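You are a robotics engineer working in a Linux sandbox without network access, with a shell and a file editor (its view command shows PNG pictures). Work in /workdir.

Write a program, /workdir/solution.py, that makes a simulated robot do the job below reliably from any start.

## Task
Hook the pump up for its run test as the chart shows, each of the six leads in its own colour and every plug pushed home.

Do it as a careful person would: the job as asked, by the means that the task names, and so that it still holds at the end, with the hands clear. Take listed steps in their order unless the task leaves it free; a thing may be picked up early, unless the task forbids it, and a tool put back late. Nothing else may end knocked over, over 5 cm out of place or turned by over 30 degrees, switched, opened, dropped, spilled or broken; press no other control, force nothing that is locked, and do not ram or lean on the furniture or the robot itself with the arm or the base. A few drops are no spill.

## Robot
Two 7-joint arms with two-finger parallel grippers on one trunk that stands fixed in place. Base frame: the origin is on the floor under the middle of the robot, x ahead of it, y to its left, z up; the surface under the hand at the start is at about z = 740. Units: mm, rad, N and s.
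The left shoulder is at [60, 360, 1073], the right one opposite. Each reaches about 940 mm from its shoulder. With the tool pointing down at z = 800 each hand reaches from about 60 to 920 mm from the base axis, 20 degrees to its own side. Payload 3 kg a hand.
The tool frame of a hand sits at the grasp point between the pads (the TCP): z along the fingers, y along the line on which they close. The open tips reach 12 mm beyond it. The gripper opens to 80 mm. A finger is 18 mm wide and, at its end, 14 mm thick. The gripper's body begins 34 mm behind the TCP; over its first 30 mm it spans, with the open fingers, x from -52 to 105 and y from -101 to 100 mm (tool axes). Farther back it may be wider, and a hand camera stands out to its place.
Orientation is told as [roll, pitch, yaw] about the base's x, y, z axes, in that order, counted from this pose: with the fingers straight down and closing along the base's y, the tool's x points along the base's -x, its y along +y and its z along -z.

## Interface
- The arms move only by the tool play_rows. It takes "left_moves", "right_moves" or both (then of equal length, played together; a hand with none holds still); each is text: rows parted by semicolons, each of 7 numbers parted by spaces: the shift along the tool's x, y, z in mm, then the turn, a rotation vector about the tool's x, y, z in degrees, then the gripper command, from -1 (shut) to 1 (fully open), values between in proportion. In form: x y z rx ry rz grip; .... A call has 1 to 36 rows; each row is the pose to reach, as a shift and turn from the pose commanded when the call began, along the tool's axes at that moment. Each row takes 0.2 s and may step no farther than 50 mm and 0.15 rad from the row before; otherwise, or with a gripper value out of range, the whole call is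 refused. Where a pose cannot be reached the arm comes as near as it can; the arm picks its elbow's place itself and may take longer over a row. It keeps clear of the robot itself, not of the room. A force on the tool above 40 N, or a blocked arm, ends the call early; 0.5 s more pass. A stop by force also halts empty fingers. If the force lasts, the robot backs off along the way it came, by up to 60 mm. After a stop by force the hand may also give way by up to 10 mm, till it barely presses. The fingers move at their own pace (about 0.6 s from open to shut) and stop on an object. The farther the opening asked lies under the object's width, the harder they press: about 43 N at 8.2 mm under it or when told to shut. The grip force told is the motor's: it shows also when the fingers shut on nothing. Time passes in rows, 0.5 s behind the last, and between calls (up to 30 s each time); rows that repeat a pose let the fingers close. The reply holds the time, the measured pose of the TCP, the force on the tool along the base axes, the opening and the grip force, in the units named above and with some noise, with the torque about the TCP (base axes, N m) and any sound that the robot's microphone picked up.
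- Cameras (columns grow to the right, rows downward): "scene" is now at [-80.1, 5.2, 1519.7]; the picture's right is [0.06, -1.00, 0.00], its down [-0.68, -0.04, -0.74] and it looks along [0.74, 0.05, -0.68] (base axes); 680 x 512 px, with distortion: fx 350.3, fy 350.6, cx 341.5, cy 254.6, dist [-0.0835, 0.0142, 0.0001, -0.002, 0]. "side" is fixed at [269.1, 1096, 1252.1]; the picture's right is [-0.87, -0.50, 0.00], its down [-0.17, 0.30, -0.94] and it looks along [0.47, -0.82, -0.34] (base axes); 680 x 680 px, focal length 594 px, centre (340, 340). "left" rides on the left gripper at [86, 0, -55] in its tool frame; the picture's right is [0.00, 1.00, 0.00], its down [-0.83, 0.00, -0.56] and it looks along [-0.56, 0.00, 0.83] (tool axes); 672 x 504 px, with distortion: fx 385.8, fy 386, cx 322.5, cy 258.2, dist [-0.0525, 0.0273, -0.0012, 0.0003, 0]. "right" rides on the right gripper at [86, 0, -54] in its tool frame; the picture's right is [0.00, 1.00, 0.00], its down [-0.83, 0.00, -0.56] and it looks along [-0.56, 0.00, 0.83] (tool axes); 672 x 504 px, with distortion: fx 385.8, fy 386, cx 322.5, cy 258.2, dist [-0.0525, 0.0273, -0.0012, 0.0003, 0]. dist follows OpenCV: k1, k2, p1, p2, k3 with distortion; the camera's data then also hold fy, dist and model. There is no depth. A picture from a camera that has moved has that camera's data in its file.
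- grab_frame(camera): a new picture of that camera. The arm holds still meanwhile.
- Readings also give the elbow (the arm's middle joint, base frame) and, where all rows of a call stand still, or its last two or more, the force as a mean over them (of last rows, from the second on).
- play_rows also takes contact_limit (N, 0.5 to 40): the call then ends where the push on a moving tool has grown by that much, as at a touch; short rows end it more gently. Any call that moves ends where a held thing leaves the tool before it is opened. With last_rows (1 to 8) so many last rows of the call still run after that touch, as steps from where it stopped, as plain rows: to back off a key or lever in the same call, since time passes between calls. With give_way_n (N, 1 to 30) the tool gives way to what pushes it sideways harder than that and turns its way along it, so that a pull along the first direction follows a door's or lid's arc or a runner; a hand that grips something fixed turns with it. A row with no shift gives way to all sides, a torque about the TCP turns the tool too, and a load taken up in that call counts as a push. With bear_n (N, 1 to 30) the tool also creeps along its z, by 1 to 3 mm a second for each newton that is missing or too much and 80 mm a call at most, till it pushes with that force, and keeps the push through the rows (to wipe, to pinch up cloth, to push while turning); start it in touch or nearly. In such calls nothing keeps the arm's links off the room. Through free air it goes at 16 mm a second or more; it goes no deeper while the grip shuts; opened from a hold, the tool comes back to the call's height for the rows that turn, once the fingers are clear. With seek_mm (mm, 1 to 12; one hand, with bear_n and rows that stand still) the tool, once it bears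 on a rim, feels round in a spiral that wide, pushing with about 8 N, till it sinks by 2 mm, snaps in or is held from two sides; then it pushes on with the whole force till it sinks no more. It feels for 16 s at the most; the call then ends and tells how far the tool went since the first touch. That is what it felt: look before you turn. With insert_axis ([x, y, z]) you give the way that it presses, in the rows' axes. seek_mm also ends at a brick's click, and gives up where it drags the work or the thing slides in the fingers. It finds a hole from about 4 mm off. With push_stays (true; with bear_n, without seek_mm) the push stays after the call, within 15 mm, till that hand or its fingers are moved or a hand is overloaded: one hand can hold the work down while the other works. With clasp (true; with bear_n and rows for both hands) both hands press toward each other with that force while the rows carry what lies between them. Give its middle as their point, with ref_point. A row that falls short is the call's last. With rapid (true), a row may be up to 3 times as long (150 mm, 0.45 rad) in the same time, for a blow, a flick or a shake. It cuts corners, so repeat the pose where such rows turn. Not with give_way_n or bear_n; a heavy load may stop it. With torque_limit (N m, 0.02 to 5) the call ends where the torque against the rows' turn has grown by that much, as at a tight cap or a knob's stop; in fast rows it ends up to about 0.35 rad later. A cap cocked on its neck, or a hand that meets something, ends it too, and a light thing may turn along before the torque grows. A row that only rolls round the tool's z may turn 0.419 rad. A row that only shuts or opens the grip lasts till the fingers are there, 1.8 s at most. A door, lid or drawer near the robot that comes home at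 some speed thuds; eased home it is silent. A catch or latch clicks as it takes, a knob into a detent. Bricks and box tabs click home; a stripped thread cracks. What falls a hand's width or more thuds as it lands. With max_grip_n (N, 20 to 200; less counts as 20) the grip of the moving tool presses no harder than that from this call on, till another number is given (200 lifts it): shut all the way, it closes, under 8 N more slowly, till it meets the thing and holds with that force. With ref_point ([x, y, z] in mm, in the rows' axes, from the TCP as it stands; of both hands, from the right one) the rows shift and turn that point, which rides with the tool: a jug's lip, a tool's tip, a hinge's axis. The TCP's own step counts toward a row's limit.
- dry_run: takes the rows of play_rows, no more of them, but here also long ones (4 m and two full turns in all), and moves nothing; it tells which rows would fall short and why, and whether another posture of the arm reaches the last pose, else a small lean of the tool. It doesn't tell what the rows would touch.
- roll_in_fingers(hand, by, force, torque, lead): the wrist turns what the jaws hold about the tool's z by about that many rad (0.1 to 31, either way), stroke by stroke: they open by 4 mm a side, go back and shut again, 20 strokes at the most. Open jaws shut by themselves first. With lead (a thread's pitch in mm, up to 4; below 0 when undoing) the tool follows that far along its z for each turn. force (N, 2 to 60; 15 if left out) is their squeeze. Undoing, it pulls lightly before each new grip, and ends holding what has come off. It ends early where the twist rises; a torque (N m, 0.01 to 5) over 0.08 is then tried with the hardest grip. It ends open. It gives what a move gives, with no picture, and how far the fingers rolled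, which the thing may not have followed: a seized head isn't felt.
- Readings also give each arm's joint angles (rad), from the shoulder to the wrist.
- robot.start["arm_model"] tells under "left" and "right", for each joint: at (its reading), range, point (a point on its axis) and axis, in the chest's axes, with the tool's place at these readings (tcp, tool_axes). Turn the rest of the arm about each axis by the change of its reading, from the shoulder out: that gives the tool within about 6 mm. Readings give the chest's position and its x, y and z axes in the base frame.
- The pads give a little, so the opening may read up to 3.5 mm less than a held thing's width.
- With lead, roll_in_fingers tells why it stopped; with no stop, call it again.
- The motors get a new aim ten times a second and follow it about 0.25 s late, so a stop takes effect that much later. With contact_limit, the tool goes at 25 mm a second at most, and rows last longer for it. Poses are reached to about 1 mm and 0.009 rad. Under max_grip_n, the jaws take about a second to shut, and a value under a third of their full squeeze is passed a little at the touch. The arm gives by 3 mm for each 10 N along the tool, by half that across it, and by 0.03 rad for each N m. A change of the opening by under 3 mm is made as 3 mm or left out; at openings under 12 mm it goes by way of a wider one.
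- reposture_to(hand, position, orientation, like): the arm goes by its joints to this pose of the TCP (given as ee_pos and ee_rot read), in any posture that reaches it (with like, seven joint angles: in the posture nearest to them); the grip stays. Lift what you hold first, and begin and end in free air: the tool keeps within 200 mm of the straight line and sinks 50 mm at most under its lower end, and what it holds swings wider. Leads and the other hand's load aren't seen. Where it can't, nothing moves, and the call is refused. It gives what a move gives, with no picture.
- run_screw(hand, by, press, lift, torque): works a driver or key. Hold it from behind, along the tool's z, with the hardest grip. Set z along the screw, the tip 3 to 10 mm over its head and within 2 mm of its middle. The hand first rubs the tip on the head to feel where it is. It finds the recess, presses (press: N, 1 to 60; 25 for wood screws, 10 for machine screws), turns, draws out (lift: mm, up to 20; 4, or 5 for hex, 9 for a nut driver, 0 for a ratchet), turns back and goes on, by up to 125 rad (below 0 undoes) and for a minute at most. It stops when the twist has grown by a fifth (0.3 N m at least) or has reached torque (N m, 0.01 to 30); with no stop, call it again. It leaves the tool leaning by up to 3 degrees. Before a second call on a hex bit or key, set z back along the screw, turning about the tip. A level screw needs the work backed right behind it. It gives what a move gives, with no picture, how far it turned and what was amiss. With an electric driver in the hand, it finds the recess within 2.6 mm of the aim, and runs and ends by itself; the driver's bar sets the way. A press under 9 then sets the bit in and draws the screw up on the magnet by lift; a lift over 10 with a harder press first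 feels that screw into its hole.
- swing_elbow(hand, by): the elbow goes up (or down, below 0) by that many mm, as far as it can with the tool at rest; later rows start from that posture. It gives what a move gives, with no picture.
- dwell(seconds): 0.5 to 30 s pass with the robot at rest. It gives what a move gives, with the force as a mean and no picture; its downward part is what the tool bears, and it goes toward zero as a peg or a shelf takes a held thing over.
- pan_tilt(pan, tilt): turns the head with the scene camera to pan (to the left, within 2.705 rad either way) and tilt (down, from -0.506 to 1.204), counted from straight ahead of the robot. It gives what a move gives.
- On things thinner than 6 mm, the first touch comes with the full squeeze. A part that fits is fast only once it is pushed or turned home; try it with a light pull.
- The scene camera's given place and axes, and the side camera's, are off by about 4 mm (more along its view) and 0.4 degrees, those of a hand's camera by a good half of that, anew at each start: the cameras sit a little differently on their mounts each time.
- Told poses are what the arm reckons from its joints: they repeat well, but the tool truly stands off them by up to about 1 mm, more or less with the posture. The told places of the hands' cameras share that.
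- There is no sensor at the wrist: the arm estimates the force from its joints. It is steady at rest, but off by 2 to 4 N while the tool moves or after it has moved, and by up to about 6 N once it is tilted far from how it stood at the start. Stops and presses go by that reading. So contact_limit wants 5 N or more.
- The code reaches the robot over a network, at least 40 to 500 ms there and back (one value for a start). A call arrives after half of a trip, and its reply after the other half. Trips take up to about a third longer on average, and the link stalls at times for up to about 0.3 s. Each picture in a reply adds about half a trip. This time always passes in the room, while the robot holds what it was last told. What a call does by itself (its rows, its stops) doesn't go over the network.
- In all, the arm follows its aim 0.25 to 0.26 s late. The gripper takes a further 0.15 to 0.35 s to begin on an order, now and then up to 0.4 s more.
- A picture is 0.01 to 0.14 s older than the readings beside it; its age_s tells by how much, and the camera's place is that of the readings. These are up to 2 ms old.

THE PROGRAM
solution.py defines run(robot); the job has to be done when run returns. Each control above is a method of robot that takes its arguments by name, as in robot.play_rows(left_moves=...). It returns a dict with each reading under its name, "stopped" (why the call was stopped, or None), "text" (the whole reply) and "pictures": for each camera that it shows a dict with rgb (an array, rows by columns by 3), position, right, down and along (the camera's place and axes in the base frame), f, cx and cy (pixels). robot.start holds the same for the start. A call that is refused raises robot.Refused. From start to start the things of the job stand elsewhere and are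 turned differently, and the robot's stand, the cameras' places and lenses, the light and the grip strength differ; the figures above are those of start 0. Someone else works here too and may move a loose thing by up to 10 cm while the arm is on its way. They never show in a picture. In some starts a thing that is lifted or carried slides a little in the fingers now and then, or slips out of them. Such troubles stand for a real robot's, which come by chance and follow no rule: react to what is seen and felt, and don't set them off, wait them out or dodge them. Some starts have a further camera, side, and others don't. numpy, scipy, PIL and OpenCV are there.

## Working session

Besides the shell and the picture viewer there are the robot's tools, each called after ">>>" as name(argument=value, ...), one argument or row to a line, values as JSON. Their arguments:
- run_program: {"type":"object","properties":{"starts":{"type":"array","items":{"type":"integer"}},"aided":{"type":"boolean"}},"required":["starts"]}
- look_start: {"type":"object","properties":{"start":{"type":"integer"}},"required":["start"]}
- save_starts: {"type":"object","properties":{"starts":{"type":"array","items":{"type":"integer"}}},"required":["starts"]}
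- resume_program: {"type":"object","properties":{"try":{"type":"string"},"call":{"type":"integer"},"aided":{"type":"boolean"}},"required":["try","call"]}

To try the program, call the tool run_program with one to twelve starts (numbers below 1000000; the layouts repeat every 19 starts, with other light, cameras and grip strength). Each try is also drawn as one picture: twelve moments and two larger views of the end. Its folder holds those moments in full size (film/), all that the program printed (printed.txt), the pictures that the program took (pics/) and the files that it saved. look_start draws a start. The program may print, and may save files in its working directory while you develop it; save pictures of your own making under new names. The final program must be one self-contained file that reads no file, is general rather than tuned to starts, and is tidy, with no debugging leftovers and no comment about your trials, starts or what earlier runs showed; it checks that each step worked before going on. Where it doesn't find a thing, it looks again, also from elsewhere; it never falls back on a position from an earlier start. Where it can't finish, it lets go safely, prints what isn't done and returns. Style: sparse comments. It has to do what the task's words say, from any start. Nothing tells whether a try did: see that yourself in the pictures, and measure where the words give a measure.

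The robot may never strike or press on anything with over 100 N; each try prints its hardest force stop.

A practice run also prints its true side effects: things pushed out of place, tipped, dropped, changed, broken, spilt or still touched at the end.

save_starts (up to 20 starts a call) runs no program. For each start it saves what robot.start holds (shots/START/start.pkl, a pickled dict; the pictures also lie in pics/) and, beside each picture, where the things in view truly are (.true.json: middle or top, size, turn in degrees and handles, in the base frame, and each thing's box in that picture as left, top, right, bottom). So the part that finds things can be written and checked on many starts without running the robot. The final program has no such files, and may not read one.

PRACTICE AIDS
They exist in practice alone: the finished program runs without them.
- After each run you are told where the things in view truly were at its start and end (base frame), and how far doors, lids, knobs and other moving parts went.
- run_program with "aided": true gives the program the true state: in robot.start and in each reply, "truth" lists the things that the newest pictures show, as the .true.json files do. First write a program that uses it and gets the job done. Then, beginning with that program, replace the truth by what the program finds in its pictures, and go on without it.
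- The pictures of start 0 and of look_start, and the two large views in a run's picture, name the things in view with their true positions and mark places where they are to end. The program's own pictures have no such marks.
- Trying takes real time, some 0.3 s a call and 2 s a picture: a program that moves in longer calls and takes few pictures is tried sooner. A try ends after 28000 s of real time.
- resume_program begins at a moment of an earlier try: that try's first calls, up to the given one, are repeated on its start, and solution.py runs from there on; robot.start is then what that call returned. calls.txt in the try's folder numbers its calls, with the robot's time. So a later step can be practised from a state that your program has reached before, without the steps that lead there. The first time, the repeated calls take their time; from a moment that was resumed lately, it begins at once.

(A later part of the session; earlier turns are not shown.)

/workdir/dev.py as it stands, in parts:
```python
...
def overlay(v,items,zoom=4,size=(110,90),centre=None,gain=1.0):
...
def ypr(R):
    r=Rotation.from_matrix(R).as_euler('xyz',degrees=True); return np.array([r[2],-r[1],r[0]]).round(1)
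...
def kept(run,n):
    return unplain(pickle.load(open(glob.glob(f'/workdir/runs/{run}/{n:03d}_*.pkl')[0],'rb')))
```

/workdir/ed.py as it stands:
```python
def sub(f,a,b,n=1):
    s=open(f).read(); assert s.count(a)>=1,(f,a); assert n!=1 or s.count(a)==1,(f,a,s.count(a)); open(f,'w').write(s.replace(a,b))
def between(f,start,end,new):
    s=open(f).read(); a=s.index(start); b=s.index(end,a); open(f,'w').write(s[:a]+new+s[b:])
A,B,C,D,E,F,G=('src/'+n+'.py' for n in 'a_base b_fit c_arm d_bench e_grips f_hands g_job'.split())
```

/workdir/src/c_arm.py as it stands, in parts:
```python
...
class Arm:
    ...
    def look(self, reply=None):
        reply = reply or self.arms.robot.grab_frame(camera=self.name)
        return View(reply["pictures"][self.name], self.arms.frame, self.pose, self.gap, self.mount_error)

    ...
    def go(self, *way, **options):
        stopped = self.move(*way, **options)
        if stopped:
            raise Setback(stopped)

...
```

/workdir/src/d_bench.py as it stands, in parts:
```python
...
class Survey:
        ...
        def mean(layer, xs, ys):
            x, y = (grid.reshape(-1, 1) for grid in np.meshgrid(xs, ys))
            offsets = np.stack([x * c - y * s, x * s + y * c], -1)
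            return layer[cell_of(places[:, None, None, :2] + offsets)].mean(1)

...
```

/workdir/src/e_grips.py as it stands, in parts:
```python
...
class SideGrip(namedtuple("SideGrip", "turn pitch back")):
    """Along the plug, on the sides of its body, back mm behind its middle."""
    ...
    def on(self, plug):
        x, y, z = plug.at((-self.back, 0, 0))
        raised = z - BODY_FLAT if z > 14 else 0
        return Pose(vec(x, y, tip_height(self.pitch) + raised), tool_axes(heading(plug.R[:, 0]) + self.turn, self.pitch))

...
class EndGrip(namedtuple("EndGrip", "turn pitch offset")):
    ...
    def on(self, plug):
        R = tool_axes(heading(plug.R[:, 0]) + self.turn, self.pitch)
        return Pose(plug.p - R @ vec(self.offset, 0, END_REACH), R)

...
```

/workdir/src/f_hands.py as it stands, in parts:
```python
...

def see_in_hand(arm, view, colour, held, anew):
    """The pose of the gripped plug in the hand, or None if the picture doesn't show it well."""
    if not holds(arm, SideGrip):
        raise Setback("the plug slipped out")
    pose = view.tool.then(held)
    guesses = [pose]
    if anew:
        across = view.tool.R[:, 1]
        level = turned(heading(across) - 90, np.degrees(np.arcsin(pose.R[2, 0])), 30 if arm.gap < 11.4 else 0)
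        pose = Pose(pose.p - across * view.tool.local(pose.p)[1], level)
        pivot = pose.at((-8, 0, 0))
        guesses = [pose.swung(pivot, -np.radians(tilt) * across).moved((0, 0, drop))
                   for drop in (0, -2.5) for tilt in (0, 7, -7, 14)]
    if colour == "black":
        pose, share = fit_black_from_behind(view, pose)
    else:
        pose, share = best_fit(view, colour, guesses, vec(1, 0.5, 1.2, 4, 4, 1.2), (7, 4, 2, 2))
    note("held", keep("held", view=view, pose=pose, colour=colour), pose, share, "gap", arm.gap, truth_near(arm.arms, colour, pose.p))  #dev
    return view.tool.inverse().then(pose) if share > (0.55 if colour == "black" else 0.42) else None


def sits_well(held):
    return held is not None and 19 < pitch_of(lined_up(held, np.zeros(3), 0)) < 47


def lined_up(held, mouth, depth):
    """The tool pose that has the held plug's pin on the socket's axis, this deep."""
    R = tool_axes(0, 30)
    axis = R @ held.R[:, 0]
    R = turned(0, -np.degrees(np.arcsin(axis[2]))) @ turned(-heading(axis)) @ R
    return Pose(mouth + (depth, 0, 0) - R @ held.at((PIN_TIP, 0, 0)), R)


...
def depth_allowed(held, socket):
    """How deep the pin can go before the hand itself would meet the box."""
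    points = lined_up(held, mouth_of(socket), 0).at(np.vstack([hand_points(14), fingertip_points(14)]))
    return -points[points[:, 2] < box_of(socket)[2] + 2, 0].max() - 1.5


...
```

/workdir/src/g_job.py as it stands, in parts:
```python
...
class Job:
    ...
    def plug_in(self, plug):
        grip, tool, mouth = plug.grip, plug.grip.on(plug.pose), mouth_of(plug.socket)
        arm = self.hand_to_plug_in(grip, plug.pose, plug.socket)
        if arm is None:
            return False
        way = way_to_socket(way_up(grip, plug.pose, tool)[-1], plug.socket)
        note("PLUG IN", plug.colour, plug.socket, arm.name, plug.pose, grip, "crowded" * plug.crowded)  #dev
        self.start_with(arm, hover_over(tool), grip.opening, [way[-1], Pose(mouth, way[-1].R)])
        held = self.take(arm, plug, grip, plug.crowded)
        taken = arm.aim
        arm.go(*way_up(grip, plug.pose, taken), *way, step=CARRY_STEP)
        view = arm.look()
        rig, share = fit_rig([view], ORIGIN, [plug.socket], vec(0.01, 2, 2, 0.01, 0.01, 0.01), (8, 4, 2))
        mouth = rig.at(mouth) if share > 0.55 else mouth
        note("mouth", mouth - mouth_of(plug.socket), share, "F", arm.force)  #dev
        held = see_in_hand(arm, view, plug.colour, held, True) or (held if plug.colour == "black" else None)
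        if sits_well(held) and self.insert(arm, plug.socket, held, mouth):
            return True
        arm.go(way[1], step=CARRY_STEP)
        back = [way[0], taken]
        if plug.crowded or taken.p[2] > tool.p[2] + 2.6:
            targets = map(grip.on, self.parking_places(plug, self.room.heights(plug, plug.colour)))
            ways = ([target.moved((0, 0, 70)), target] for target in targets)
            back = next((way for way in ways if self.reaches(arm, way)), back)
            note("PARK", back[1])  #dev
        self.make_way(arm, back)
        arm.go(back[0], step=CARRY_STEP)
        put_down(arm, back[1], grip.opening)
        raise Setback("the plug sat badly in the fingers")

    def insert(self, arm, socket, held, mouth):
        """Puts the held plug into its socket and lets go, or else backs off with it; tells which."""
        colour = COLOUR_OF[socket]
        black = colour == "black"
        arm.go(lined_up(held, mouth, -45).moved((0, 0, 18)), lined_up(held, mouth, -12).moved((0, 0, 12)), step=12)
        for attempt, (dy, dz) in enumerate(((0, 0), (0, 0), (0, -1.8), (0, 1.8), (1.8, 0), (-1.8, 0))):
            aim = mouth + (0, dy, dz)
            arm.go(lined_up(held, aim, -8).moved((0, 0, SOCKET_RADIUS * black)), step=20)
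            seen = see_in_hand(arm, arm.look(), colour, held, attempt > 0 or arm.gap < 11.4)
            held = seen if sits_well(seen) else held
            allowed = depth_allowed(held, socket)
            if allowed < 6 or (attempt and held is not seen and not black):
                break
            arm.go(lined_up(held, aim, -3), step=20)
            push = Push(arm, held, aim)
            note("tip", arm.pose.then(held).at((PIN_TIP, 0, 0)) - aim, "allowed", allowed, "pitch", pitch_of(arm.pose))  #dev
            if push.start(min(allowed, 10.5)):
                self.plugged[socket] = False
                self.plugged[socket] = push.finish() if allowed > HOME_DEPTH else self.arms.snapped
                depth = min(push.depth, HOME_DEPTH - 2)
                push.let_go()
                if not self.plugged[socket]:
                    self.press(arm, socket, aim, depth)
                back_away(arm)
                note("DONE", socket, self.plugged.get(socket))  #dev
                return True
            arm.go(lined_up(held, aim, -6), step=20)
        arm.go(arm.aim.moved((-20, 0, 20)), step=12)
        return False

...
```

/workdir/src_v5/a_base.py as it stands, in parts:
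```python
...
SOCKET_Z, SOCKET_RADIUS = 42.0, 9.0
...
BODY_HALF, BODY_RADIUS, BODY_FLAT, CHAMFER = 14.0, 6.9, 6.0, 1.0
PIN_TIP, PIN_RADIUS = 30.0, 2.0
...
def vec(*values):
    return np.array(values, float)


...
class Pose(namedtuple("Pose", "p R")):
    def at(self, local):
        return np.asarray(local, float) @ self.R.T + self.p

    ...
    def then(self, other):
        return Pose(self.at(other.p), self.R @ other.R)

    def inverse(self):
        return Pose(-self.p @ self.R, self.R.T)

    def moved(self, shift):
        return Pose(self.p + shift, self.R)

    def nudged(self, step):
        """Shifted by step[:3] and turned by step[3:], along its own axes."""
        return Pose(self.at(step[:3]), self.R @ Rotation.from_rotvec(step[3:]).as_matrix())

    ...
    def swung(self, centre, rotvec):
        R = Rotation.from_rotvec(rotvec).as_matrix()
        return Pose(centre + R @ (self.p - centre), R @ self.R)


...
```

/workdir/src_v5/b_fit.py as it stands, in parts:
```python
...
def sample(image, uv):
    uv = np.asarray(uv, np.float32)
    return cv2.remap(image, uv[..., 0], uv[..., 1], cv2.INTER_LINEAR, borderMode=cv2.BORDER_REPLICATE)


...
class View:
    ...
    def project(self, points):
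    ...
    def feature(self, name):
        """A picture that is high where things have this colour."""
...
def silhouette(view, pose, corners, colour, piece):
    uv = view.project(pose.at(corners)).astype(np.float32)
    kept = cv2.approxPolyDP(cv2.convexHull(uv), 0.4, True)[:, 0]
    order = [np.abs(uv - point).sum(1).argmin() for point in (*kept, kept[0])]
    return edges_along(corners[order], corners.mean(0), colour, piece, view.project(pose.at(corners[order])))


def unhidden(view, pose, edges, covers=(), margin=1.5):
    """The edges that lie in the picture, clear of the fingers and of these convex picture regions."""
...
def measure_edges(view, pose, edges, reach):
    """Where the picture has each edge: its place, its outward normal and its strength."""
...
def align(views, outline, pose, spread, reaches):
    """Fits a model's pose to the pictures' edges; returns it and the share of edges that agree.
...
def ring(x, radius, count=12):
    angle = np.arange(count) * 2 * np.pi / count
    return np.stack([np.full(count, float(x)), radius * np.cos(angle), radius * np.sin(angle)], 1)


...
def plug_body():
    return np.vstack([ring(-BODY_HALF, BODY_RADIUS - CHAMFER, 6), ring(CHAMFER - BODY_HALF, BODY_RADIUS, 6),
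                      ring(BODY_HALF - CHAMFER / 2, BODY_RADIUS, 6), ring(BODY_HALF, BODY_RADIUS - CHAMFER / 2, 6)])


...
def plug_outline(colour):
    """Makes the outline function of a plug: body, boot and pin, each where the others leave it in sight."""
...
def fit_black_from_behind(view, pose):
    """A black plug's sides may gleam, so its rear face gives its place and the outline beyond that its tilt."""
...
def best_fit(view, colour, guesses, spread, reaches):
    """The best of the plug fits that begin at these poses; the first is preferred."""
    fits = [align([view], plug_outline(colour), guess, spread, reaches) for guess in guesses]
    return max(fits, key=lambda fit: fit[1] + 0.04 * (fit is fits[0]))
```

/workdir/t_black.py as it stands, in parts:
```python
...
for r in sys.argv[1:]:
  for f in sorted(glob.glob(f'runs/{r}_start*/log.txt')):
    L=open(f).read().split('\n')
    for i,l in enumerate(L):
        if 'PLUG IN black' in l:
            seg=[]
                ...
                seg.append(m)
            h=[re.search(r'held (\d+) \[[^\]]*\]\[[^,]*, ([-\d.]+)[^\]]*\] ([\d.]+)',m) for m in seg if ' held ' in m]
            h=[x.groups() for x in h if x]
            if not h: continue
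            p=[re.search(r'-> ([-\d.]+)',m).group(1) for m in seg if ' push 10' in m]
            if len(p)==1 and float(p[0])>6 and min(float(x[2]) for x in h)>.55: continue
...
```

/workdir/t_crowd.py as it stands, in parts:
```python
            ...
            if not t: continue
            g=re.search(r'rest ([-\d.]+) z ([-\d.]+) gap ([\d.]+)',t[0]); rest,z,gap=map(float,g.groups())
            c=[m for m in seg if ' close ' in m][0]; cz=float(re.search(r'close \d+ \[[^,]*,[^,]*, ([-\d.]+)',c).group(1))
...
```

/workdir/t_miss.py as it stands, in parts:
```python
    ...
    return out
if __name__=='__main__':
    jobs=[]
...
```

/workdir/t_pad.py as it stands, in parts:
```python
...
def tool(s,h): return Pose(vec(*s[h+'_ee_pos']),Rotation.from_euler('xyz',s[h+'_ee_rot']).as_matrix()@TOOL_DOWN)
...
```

View /workdir/v/a.png

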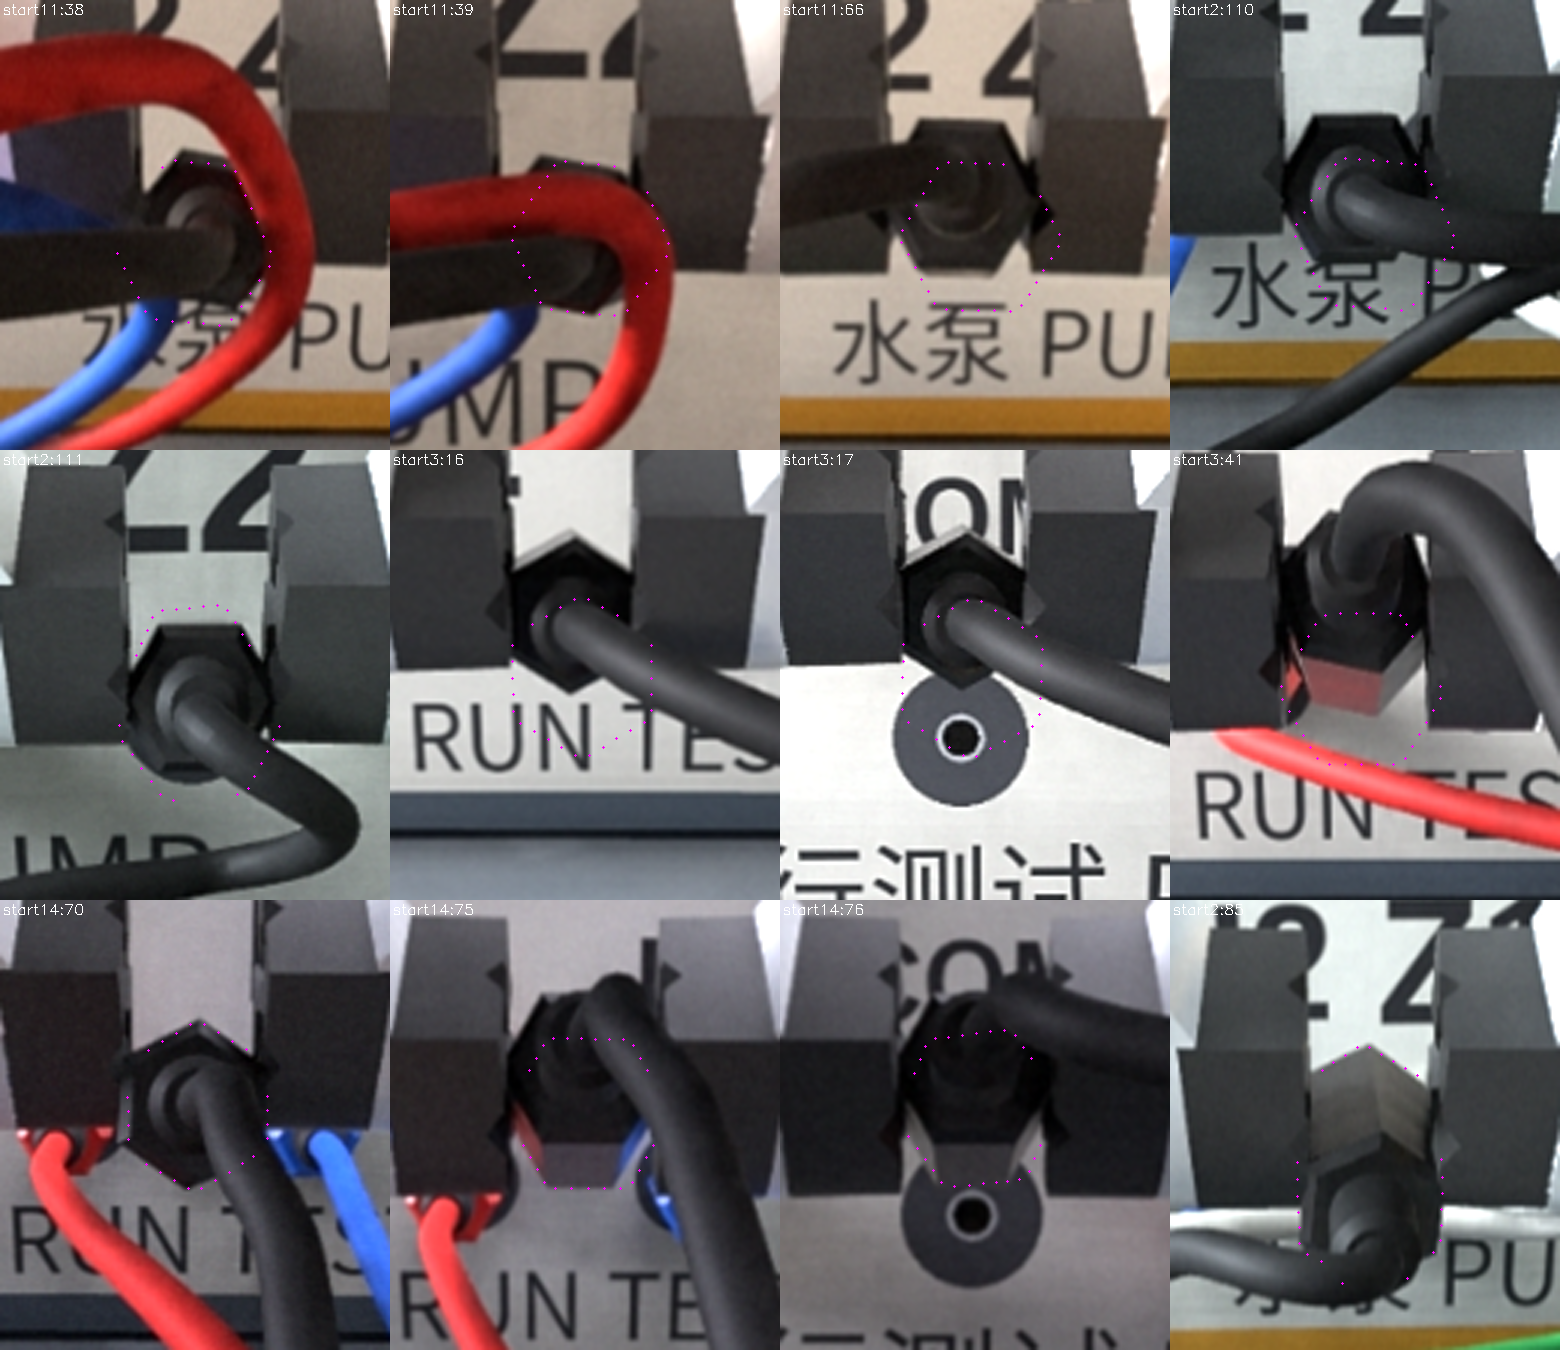

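```bash
cd /workdir; cat > e2.py <<'E'
from ed import *
between(B,"def fit_black_from_behind(view, pose):","def best_fit(",'''def fit_black_from_behind(view, pose):
    """A black plug's sides may gleam, so its rear face gives its place and the outline beyond that its tilt."""
    rear = ring(CHAMFER - BODY_HALF, BODY_RADIUS, 6)

    def rear_outline(view, pose):
        return unhidden(view, pose, silhouette(view, pose, rear, "black", 4.0))

    def darkness(trial):
        return np.median(sample(view.feature("black"), view.project(trial.at(ring(-BODY_HALF, 4.8, 24)))[None]))

    def evidence(trial):
        edges = silhouette(view, trial, plug_body(), "black", 3.0)
        edges = unhidden(view, trial, edges, [view.project(trial.at(rear))])
        return np.sum(measure_edges(view, trial, edges, 1)[2] - 0.4) if len(edges.start) else 0

    guesses = [pose.moved((0, 0, rise)).nudged(vec(0, 0, 0, roll, 0, 0)) for rise in (0, 2.5, -2.5, 5, -5, 7.5) for roll in (0, 0.52)]
    fits = [align([view], rear_outline, guess, vec(1.2, 0.5, 1.5, 6, 0.01, 0.01), (9, 5, 2, 2)) for guess in guesses]
    pose, share = max(fits, key=lambda fit: fit[1] + 0.5 * darkness(fit[0]) + 0.04 * (fit is fits[0]))
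    tilts = np.arange(-26, 29)
    trials = [pose.swung(pose.at(rear.mean(0)), -np.radians(tilt) * view.tool.R[:, 1]) for tilt in tilts]
    scores = ndimage.gaussian_filter1d([evidence(trial) for trial in trials] - 0.15 * np.abs(tilts), 0.8)
    return trials[np.argmax(scores)], share


''')
E
python3 e2.py; cat > t_black2.py <<'E'
from dev import *
import re, time
def cases(runs):
  for r in runs:
    for f in sorted(glob.glob(f'runs/{r}_start*/log.txt')):
        run=f.split('/')[1]; L=open(f).read().split('\n')
        for i,l in enumerate(L):
            if 'PLUG IN black' in l:
                seg=[]
                for m in L[i+1:]:
                    if 'survey' in m: break
                    seg.append(m)
                h=[int(re.search(r'held (\d+)',m).group(1)) for m in seg if ' held ' in m]
                if not h: continue
                c=int(re.search(r'close (\d+)',[m for m in seg if ' close ' in m][-1]).group(1))
                t=[m for m in seg if ' took ' in m][0]
                g=SideGrip(*[float(x) for x in re.search(r'turn=([-\d.]+), pitch=([-\d.]+), back=([-\d.]+)',t).groups()])
                z=float(re.search(r' z ([-\d.]+)',t).group(1)); gap=float(re.search(r'gap ([-\d.]+)',t).group(1))
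                pose=kept(run,c)['pose']; held=g.on(pose).moved((0,0,z)).inverse().then(pose)
                p=[float(re.search(r'-> ([-\d.]+)',m).group(1)) for m in seg if ' push 10' in m]
                yield run,h,held,p
class A:
    def __init__(s,gap): s.gap=gap; s.arms=None
import dev
dev.truth_near=lambda *a:''
if __name__=='__main__':
    ims=[]; got={}
    dev.note=lambda *a: got.update(pose=a[2],share=a[3])
    for run,h,held,p in cases(sys.argv[1:]):
        out=[]
        for k,n in enumerate(h[:2]):
            d=kept(run,n); v=d['view']; t=time.time()
            new=see_in_hand(A(v.gap),v,'black',held,k==0 or v.gap<11.4)
            P=got['pose']; dt=(P.at((PIN_TIP,0,0))-d['pose'].at((PIN_TIP,0,0)))
            out.append(f"{n}: {got['share']:.2f} tilt {ypr(P.R)[1]} dtip {dt.round(1).tolist()}")
            held=new or held
            good=len(p)==1 and p[0]>3.5
            if not good or np.linalg.norm(dt[1:])>1.8:
                im=overlay(v,[(P,plug_outline('black'))],zoom=2,size=(130,150),centre=P.at((0,0,0)),gain=1.6)
                cv2.putText(im,f"{run[1:4]}{run[9:]}:{n} {got['share']:.2f} {ypr(P.R)[1]}",(2,14),0,.5,(0,255,255),1); ims.append(im)
        if not good or np.linalg.norm(dt[1:])>1.2 or got['share']<.45: print(run,'OK ' if good else 'BAD',' | '.join(out))
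    while len(ims)%6: ims.append(ims[0]*0)
    cv2.imwrite('v/a.png',np.vstack([np.hstack(ims[i:i+6]) for i in range(0,len(ims),6)]))
E
sed -i 's/share > (0.55 if colour == "black" else 0.42)/share > (0.33 if colour == "black" else 0.42)/' src/f_hands.py; time python3 t_black2.py 016 018 021
```

```text
016_start11 BAD 38: 0.67 tilt -6.1 dtip [-2.3, -1.4, 0.1] | 39: 0.50 tilt -8.7 dtip [-1.1, 3.0, -6.3]
016_start11 OK  66: 0.75 tilt -4.4 dtip [-0.0, 1.8, 4.4] | 67: 0.72 tilt -0.5 dtip [0.1, 0.3, 8.8]Traceback (most recent call last):
  File "/workdir/t_black2.py", line 29, in <module>
    for run,h,held,p in cases(sys.argv[1:]):
                        ~~~~~^^^^^^^^^^^^^^
  File "/workdir/t_black2.py", line 13, in cases
    h=[int(re.search(r'held (\d+)',m).group(1)) for m in seg if ' held ' in m]
           ^^^^^^^^^^^^^^^^^^^^^^^^^^^^^^^^
AttributeError: 'NoneType' object has no attribute 'group'

real	0m2.633s
user	0m2.638s
sys	0m0.104s
```

View /workdir/v/a.png

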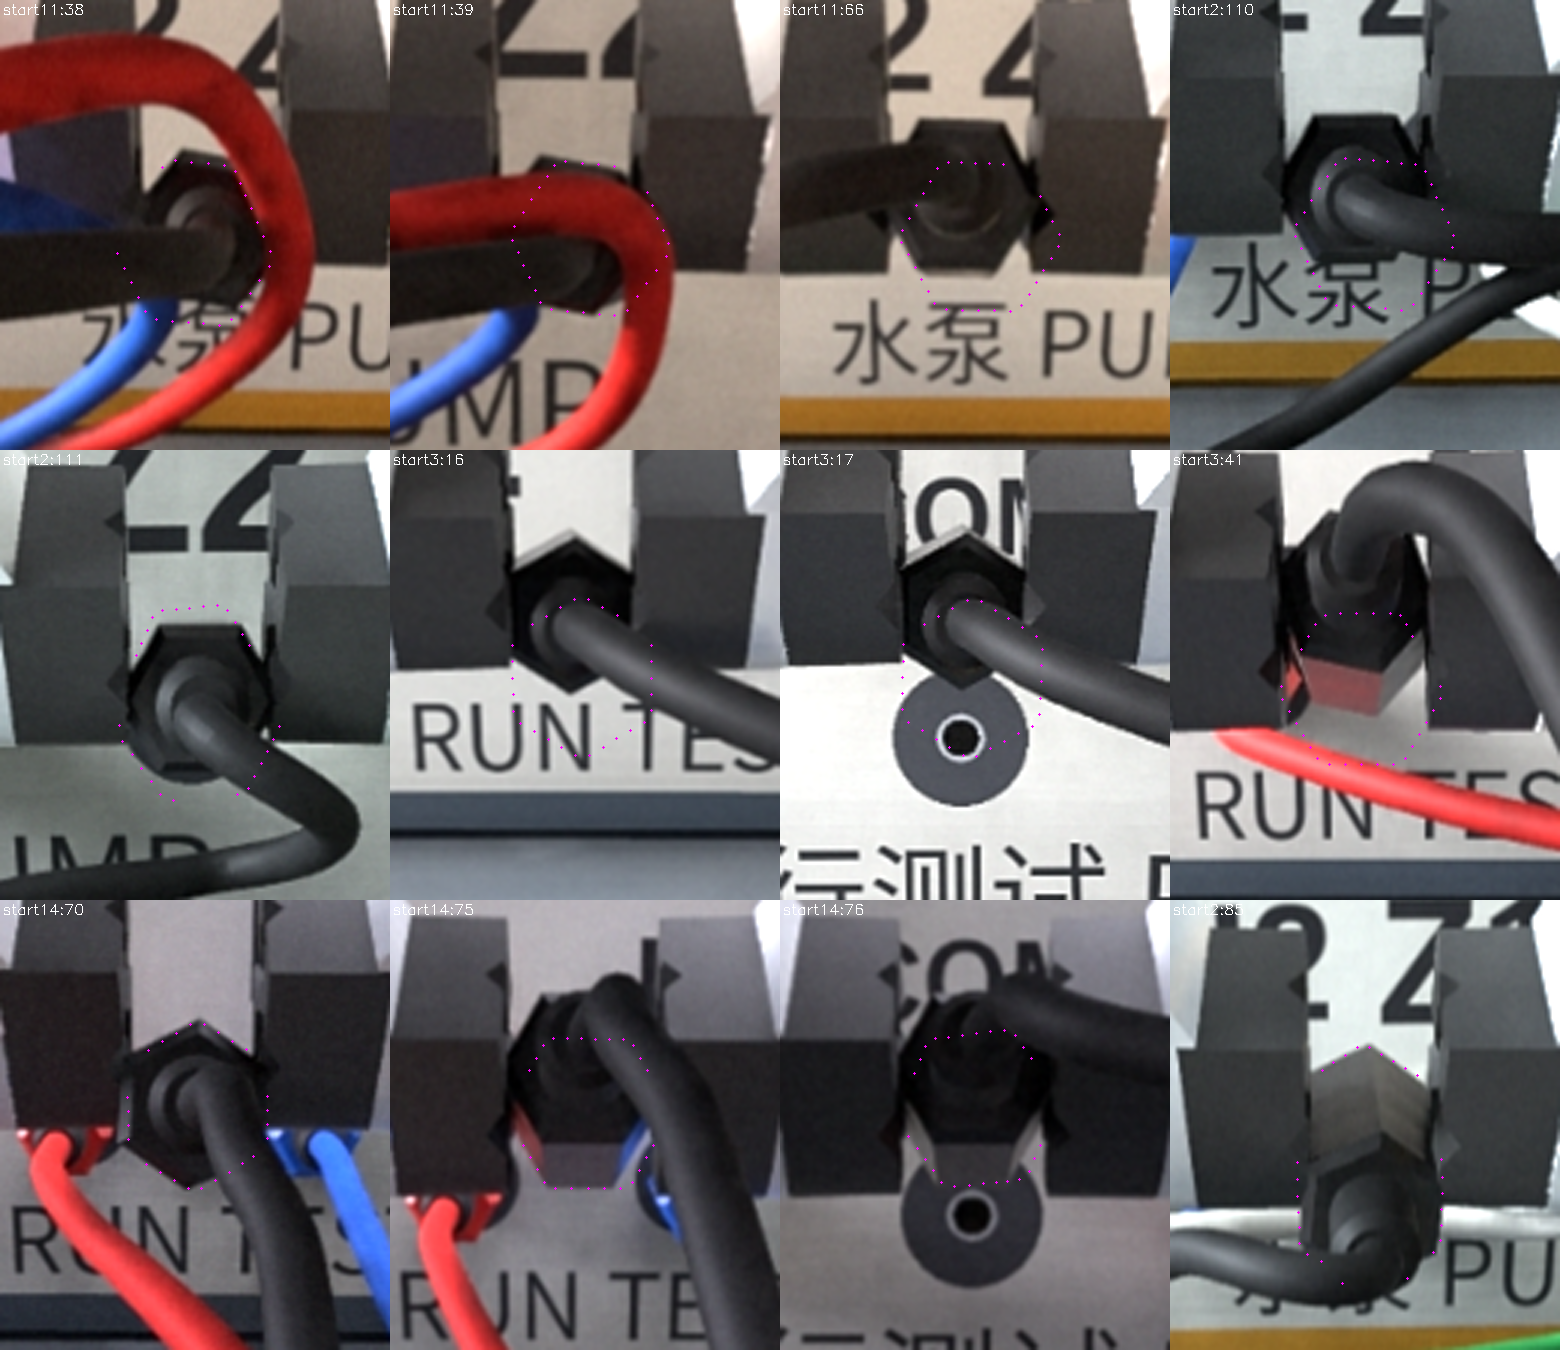

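```bash
cd /workdir; sed -i "s/for m in seg if ' held ' in m\]/for m in seg if '] held ' in m]/" t_black2.py; time python3 t_black2.py 016 018 021 && echo drawn
```

```text
016_start11 BAD 38: 0.67 tilt -6.1 dtip [-2.3, -1.4, 0.1] | 39: 0.50 tilt -8.7 dtip [-1.1, 3.0, -6.3]
016_start11 OK  66: 0.75 tilt -4.4 dtip [-0.0, 1.8, 4.4] | 67: 0.72 tilt -0.5 dtip [0.1, 0.3, 8.8]
018_start2 BAD 101: 0.74 tilt 8.3 dtip [-0.1, 0.0, -0.1] | 102: 0.69 tilt 0.6 dtip [0.3, -0.0, -0.2]
018_start2 BAD 110: 0.78 tilt -6.2 dtip [0.5, 1.6, 5.7] | 111: 0.59 tilt -8.3 dtip [-0.3, 0.3, -4.1]
018_start3 BAD 16: 0.77 tilt -8.7 dtip [3.0, 0.6, 4.8] | 17: 0.91 tilt -0.3 dtip [4.3, 0.6, 5.8]
018_start3 OK  41: 0.82 tilt -2.3 dtip [2.3, 0.5, 7.9] | 42: 0.79 tilt -0.1 dtip [2.6, -0.7, 12.2]
021_start14 BAD 70: 0.67 tilt -8.9 dtip [-2.9, 0.4, 2.2]
021_start14 BAD 75: 0.71 tilt -14.4 dtip [-0.7, 0.4, -2.4] | 76: 0.83 tilt -33.0 dtip [-7.9, 0.3, -20.4]
021_start2 BAD 85: 0.43 tilt 10.6 dtip [1.2, -0.1, -0.0] | 86: 0.51 tilt 14.5 dtip [-0.1, -0.1, 1.4]
021_start2 BAD 96: 0.36 tilt -7.1 dtip [-0.7, -0.4, -4.9] | 97: 0.46 tilt -5.7 dtip [0.6, 0.4, -0.3]
drawn
real	0m17.668s
user	0m16.920s
sys	0m0.215s
```

View /workdir/v/a.png

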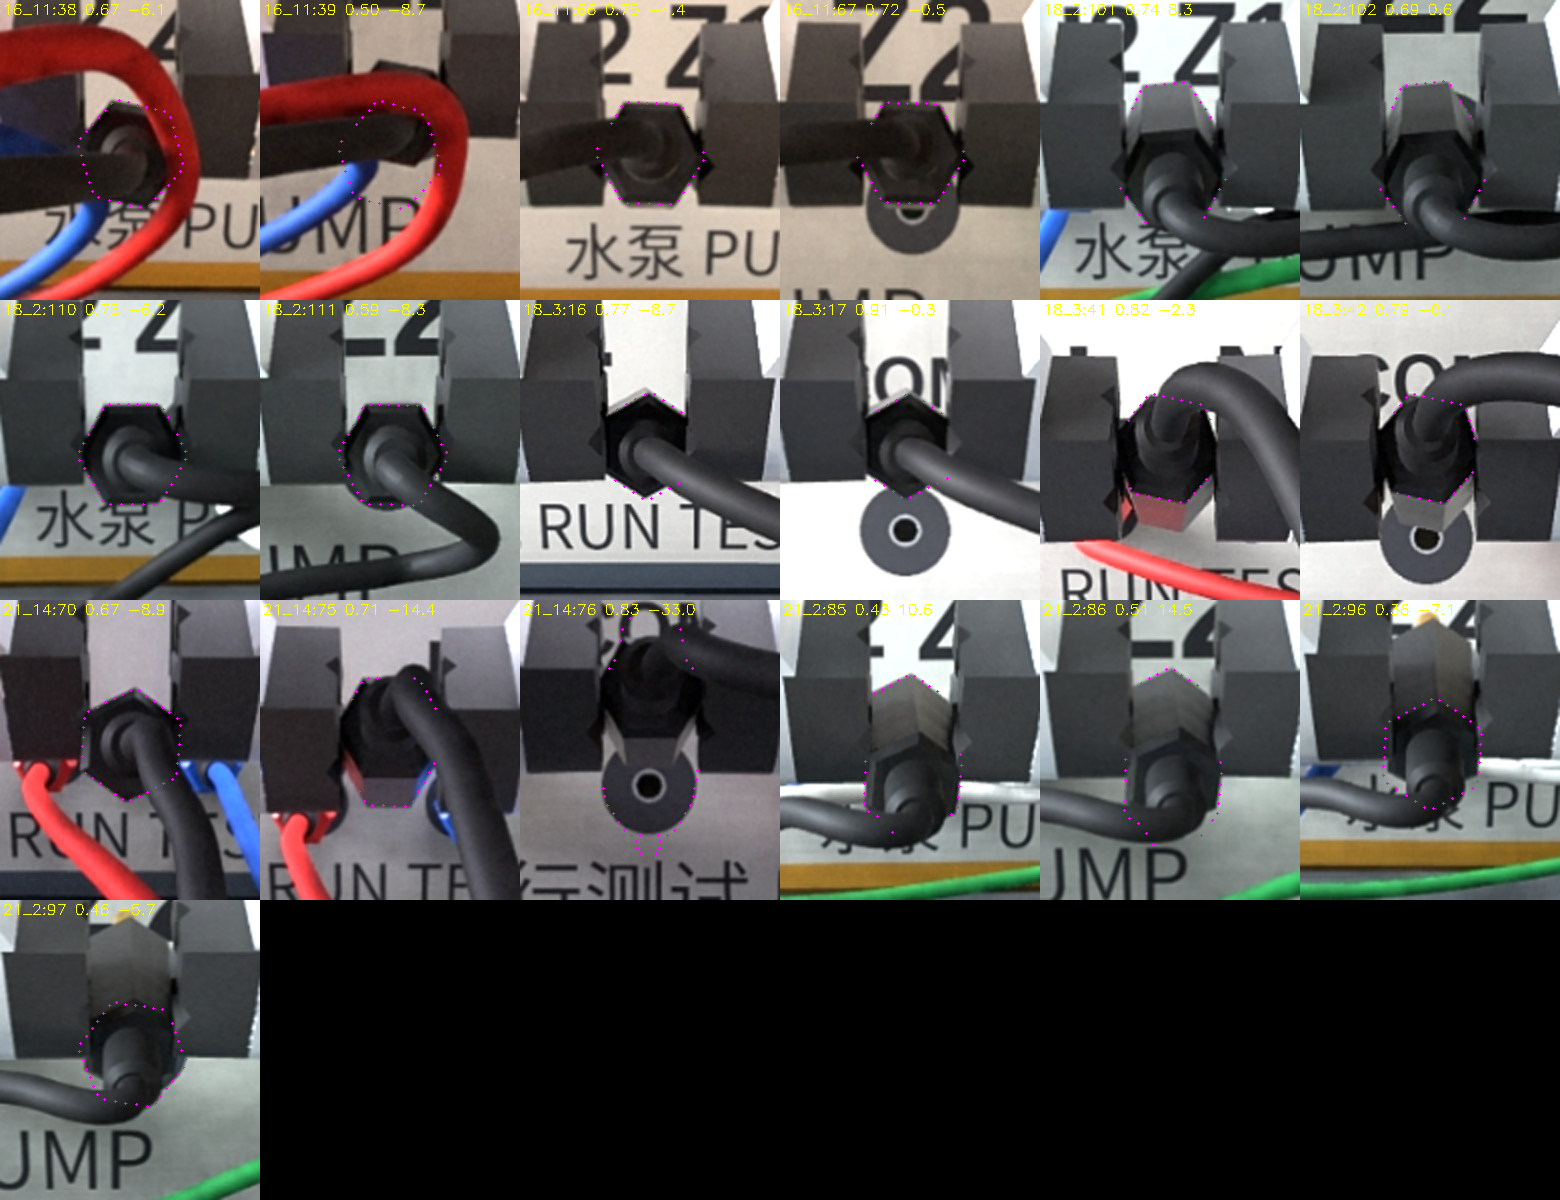

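```bash
cd /workdir; cat > e3.py <<'E'
from ed import *
sub(B,"def fit_black_from_behind(view, pose):","def fit_black_from_behind(view, pose, tilts):")
sub(B,"measure_edges(view, trial, edges, 1)[2] - 0.4)","measure_edges(view, trial, edges, 1.5)[2] - 0.3)")
sub(B,"    tilts = np.arange(-26, 29)\n","")
sub(F,"fit_black_from_behind(view, pose)","fit_black_from_behind(view, pose, np.arange(-18, 29) if anew else np.arange(-5, 6))")
sub(G,"held, attempt > 0 or arm.gap < 11.4)","held, attempt > 0 or arm.gap < 11.4 and not black)")
E
python3 e3.py; sed -i "s/k==0 or v.gap<11.4/k==0/; s/dt=(P.at((PIN_TIP,0,0))-d\['pose'\].at((PIN_TIP,0,0)))/used=d['pose'] if SH[run,n]>.55 else v.tool.then(held0); dt=(P.at((PIN_TIP,0,0))-used.at((PIN_TIP,0,0)))/; s/^        out=\[\]/        out=[]; held0=held/" t_black2.py
python3 - <<'E'
s=open('t_black2.py').read()
s=s.replace("def cases(","SH={}\ndef cases(").replace("                if not h: continue\n","                if not h: continue\n                for m in seg:\n                    if '] held ' in m: SH[run,int(m.split('held ')[1].split()[0])]=float(re.search(r'([\\d.]+) gap',m).group(1))\n")
open('t_black2.py','w').write(s)
E
python3 t_black2.py 016 018 021
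```

```text
016_start11 BAD 38: 0.67 tilt -15.1 dtip [-3.2, 0.2, -10.9] | 39: 0.50 tilt -16.7 dtip [-3.0, 0.7, -16.3]
016_start11 OK  66: 0.75 tilt -12.4 dtip [-0.7, -0.3, -2.7] | 67: 0.70 tilt -7.5 dtip [-0.2, 0.0, -2.0]
018_start1 OK  32: 0.62 tilt 0.1 dtip [-1.4, 0.9, 0.5] | 33: 0.66 tilt -2.2 dtip [-3.1, 1.0, 0.8]
018_start2 BAD 101: 0.74 tilt 8.3 dtip [-0.1, 0.0, -0.1] | 102: 0.69 tilt 0.6 dtip [0.3, -0.0, -0.2]
018_start2 BAD 110: 0.78 tilt -5.2 dtip [0.1, 0.2, -1.7] | 111: 0.63 tilt -7.3 dtip [1.2, -0.2, -1.9]
018_start3 BAD 16: 0.77 tilt 0.3 dtip [4.0, -0.1, 12.4] | 17: 0.90 tilt 6.7 dtip [4.1, 0.3, 11.7]
018_start3 OK  41: 0.82 tilt -2.3 dtip [1.6, -0.0, 8.3] | 42: 0.79 tilt -5.1 dtip [1.5, 0.5, 4.0]
018_start7 OK  16: 0.72 tilt 0.5 dtip [0.4, -0.0, -0.3] | 17: 0.49 tilt 3.5 dtip [1.6, 0.1, 2.4]
021_start14 BAD 70: 0.67 tilt -10.9 dtip [-3.1, 0.4, 0.7]
021_start14 BAD 75: 0.71 tilt -15.4 dtip [-1.0, 0.5, -2.8] | 76: 0.82 tilt -7.0 dtip [-1.5, 0.3, -2.6]
021_start2 OK  73: 0.76 tilt -12.1 dtip [-0.9, 0.0, -7.4] | 74: 0.63 tilt -15.1 dtip [-1.6, 0.0, -11.0]
021_start2 BAD 85: 0.43 tilt 10.6 dtip [0.2, -0.1, 5.8] | 86: 0.54 tilt 15.5 dtip [-0.5, -0.1, 7.8]
021_start2 BAD 96: 0.36 tilt 19.8 dtip [-2.8, 0.4, 13.6] | 97: 0.49 tilt 20.3 dtip [-3.2, -0.4, 14.1]
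```

View /workdir/v/a.png

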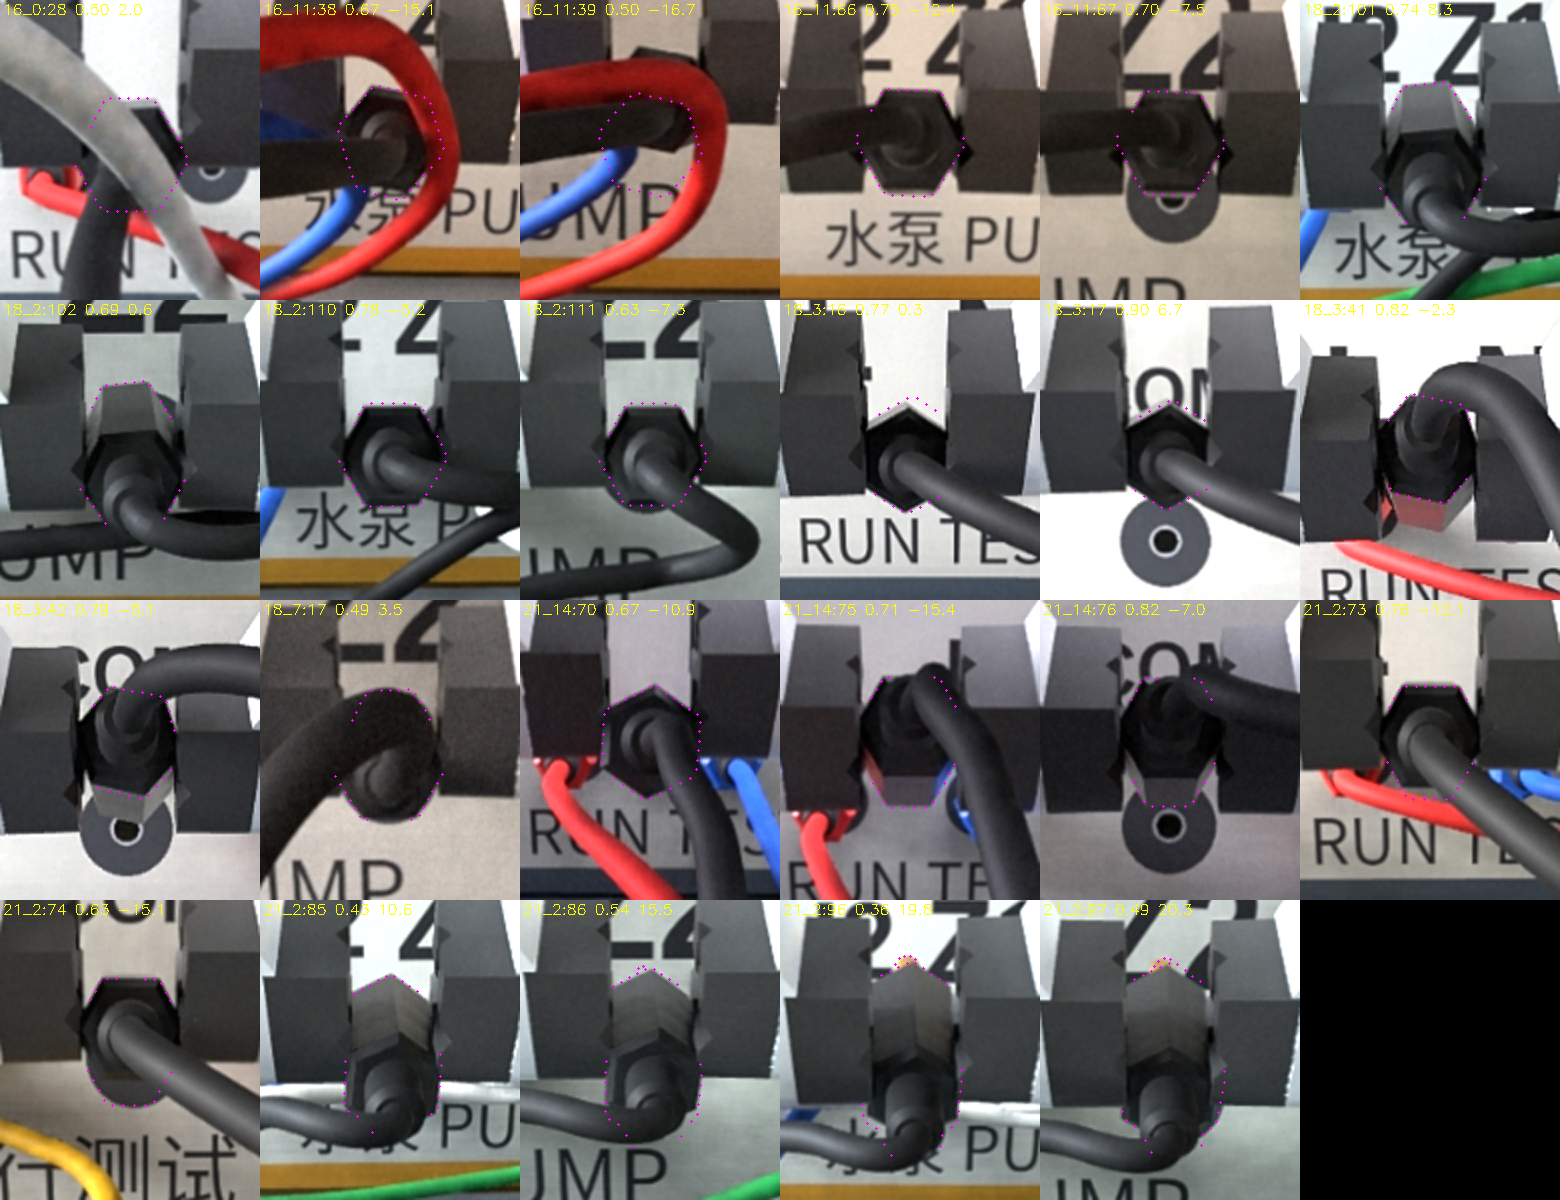

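```bash
cd /workdir; cat > e4.py <<'E'
from ed import *
sub(B,"def fit_black_from_behind(view, pose, tilts):","def fit_black_from_behind(view, pose):")
sub(B,"    trials = [pose.swung(pose.at(rear.mean(0))","    tilts = np.arange(-26, 29)\n    trials = [pose.swung(pose.at(rear.mean(0))")
sub(B,"measure_edges(view, trial, edges, 1.5)[2] - 0.3)","measure_edges(view, trial, edges, 1.5)[2] - 0.35)")
sub(F,"fit_black_from_behind(view, pose, np.arange(-18, 29) if anew else np.arange(-5, 6))","fit_black_from_behind(view, pose)")
sub(F,"def see_in_hand(",'''def look_without_background(arm):
    """The median of pictures from three places, which keeps only what the hand carries."""
    start, pictures = arm.aim, []
    for shift in (-30, 12, 20), (-24, -12, 36), (-4, 0, 9):
        arm.go(start.moved(shift), step=14)
        view = arm.look()
        pictures.append(view.rgb)
    view.rgb = np.median(pictures, 0)
    return view


def see_in_hand(''')
sub(G,'''        held = see_in_hand(arm, view, plug.colour, held, True) or (held if plug.colour == "black" else None)
''','''        if plug.colour != "black":
            held = see_in_hand(arm, view, plug.colour, held, True)
''')
between(G,"            arm.go(lined_up(held, aim, -8).moved((0, 0, SOCKET_RADIUS * black)), step=20)","            arm.go(lined_up(held, aim, -3), step=20)",'''            if black:
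                arm.aim = arm.aim
            arm.go(lined_up(held, aim, -8), step=20)
            view = look_without_background(arm) if black else arm.look()
            seen = see_in_hand(arm, view, colour, held, black or attempt > 0 or arm.gap < 11.4)
            if sits_well(seen):
                held = seen
            elif seen if black else attempt:
                break
            allowed = depth_allowed(held, socket)
            if allowed < 6:
                break
'''.replace("            if black:\n                arm.aim = arm.aim\n",""))
E
python3 e4.py; python3 - <<'E'
s=open('t_black2.py').read()
s=s.replace("for k,n in enumerate(h[:2]):","for k,n in enumerate(h[:1]):").replace("v=d['view']; t=time.time()","v=d['view']; v.rgb=np.mean([kept(run,m)['view'].rgb for m in h[:2]],0)")
open('t_black2.py','w').write(s)
E
python3 t_black2.py 016 018 021; sed -n '/def insert/,/return False/p' src/g_job.py
```

```text
016_start11 OK  24: 0.66 tilt -18.2 dtip [-2.4, -0.0, -11.9]
016_start11 BAD 38: 0.62 tilt -19.1 dtip [-4.2, 0.3, -13.8]
016_start11 OK  66: 0.81 tilt -27.4 dtip [-4.4, -0.3, -13.3]
018_start2 BAD 101: 0.74 tilt 8.3 dtip [-0.1, 0.0, -0.1]
018_start2 BAD 110: 0.78 tilt -5.2 dtip [0.6, 0.2, -1.8]
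018_start3 BAD 16: 0.52 tilt 11.3 dtip [0.5, -0.6, 21.0]
018_start3 OK  41: 0.82 tilt -2.3 dtip [1.6, -0.0, 8.3]
021_start1 OK  83: 0.73 tilt -16.8 dtip [-2.7, -0.1, -11.8]
021_start10 OK  46: 0.78 tilt -20.7 dtip [-3.3, 0.1, -14.1]
021_start14 BAD 70: 0.67 tilt -10.9 dtip [-3.1, 0.4, 0.7]
021_start14 BAD 75: 0.71 tilt -15.4 dtip [-1.3, 0.5, -2.8]
021_start2 OK  73: 0.76 tilt -17.1 dtip [-1.7, 0.0, -11.1]
021_start2 BAD 85: 0.45 tilt 15.6 dtip [-0.1, -0.0, 7.6]
021_start2 BAD 96: 0.48 tilt 20.8 dtip [-1.5, 0.3, 14.1]
    def insert(self, arm, socket, held, mouth):
        """Puts the held plug into its socket and lets go, or else backs off with it; tells which."""
        colour = COLOUR_OF[socket]
        black = colour == "black"
        arm.go(lined_up(held, mouth, -45).moved((0, 0, 18)), lined_up(held, mouth, -12).moved((0, 0, 12)), step=12)
        for attempt, (dy, dz) in enumerate(((0, 0), (0, 0), (0, -1.8), (0, 1.8), (1.8, 0), (-1.8, 0))):
            aim = mouth + (0, dy, dz)
            arm.go(lined_up(held, aim, -8), step=20)
            view = look_without_background(arm) if black else arm.look()
            seen = see_in_hand(arm, view, colour, held, black or attempt > 0 or arm.gap < 11.4)
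            if sits_well(seen):
                held = seen
            elif seen if black else attempt:
                break
            allowed = depth_allowed(held, socket)
            if allowed < 6:
                break
            arm.go(lined_up(held, aim, -3), step=20)
            push = Push(arm, held, aim)
            note("tip", arm.pose.then(held).at((PIN_TIP, 0, 0)) - aim, "allowed", allowed, "pitch", pitch_of(arm.pose))  #dev
            if push.start(min(allowed, 10.5)):
                self.plugged[socket] = False
                self.plugged[socket] = push.finish() if allowed > HOME_DEPTH else self.arms.snapped
                depth = min(push.depth, HOME_DEPTH - 2)
                push.let_go()
                if not self.plugged[socket]:
                    self.press(arm, socket, aim, depth)
                back_away(arm)
                note("DONE", socket, self.plugged.get(socket))  #dev
                return True
            arm.go(lined_up(held, aim, -6), step=20)
        arm.go(arm.aim.moved((-20, 0, 20)), step=12)
        return False
```

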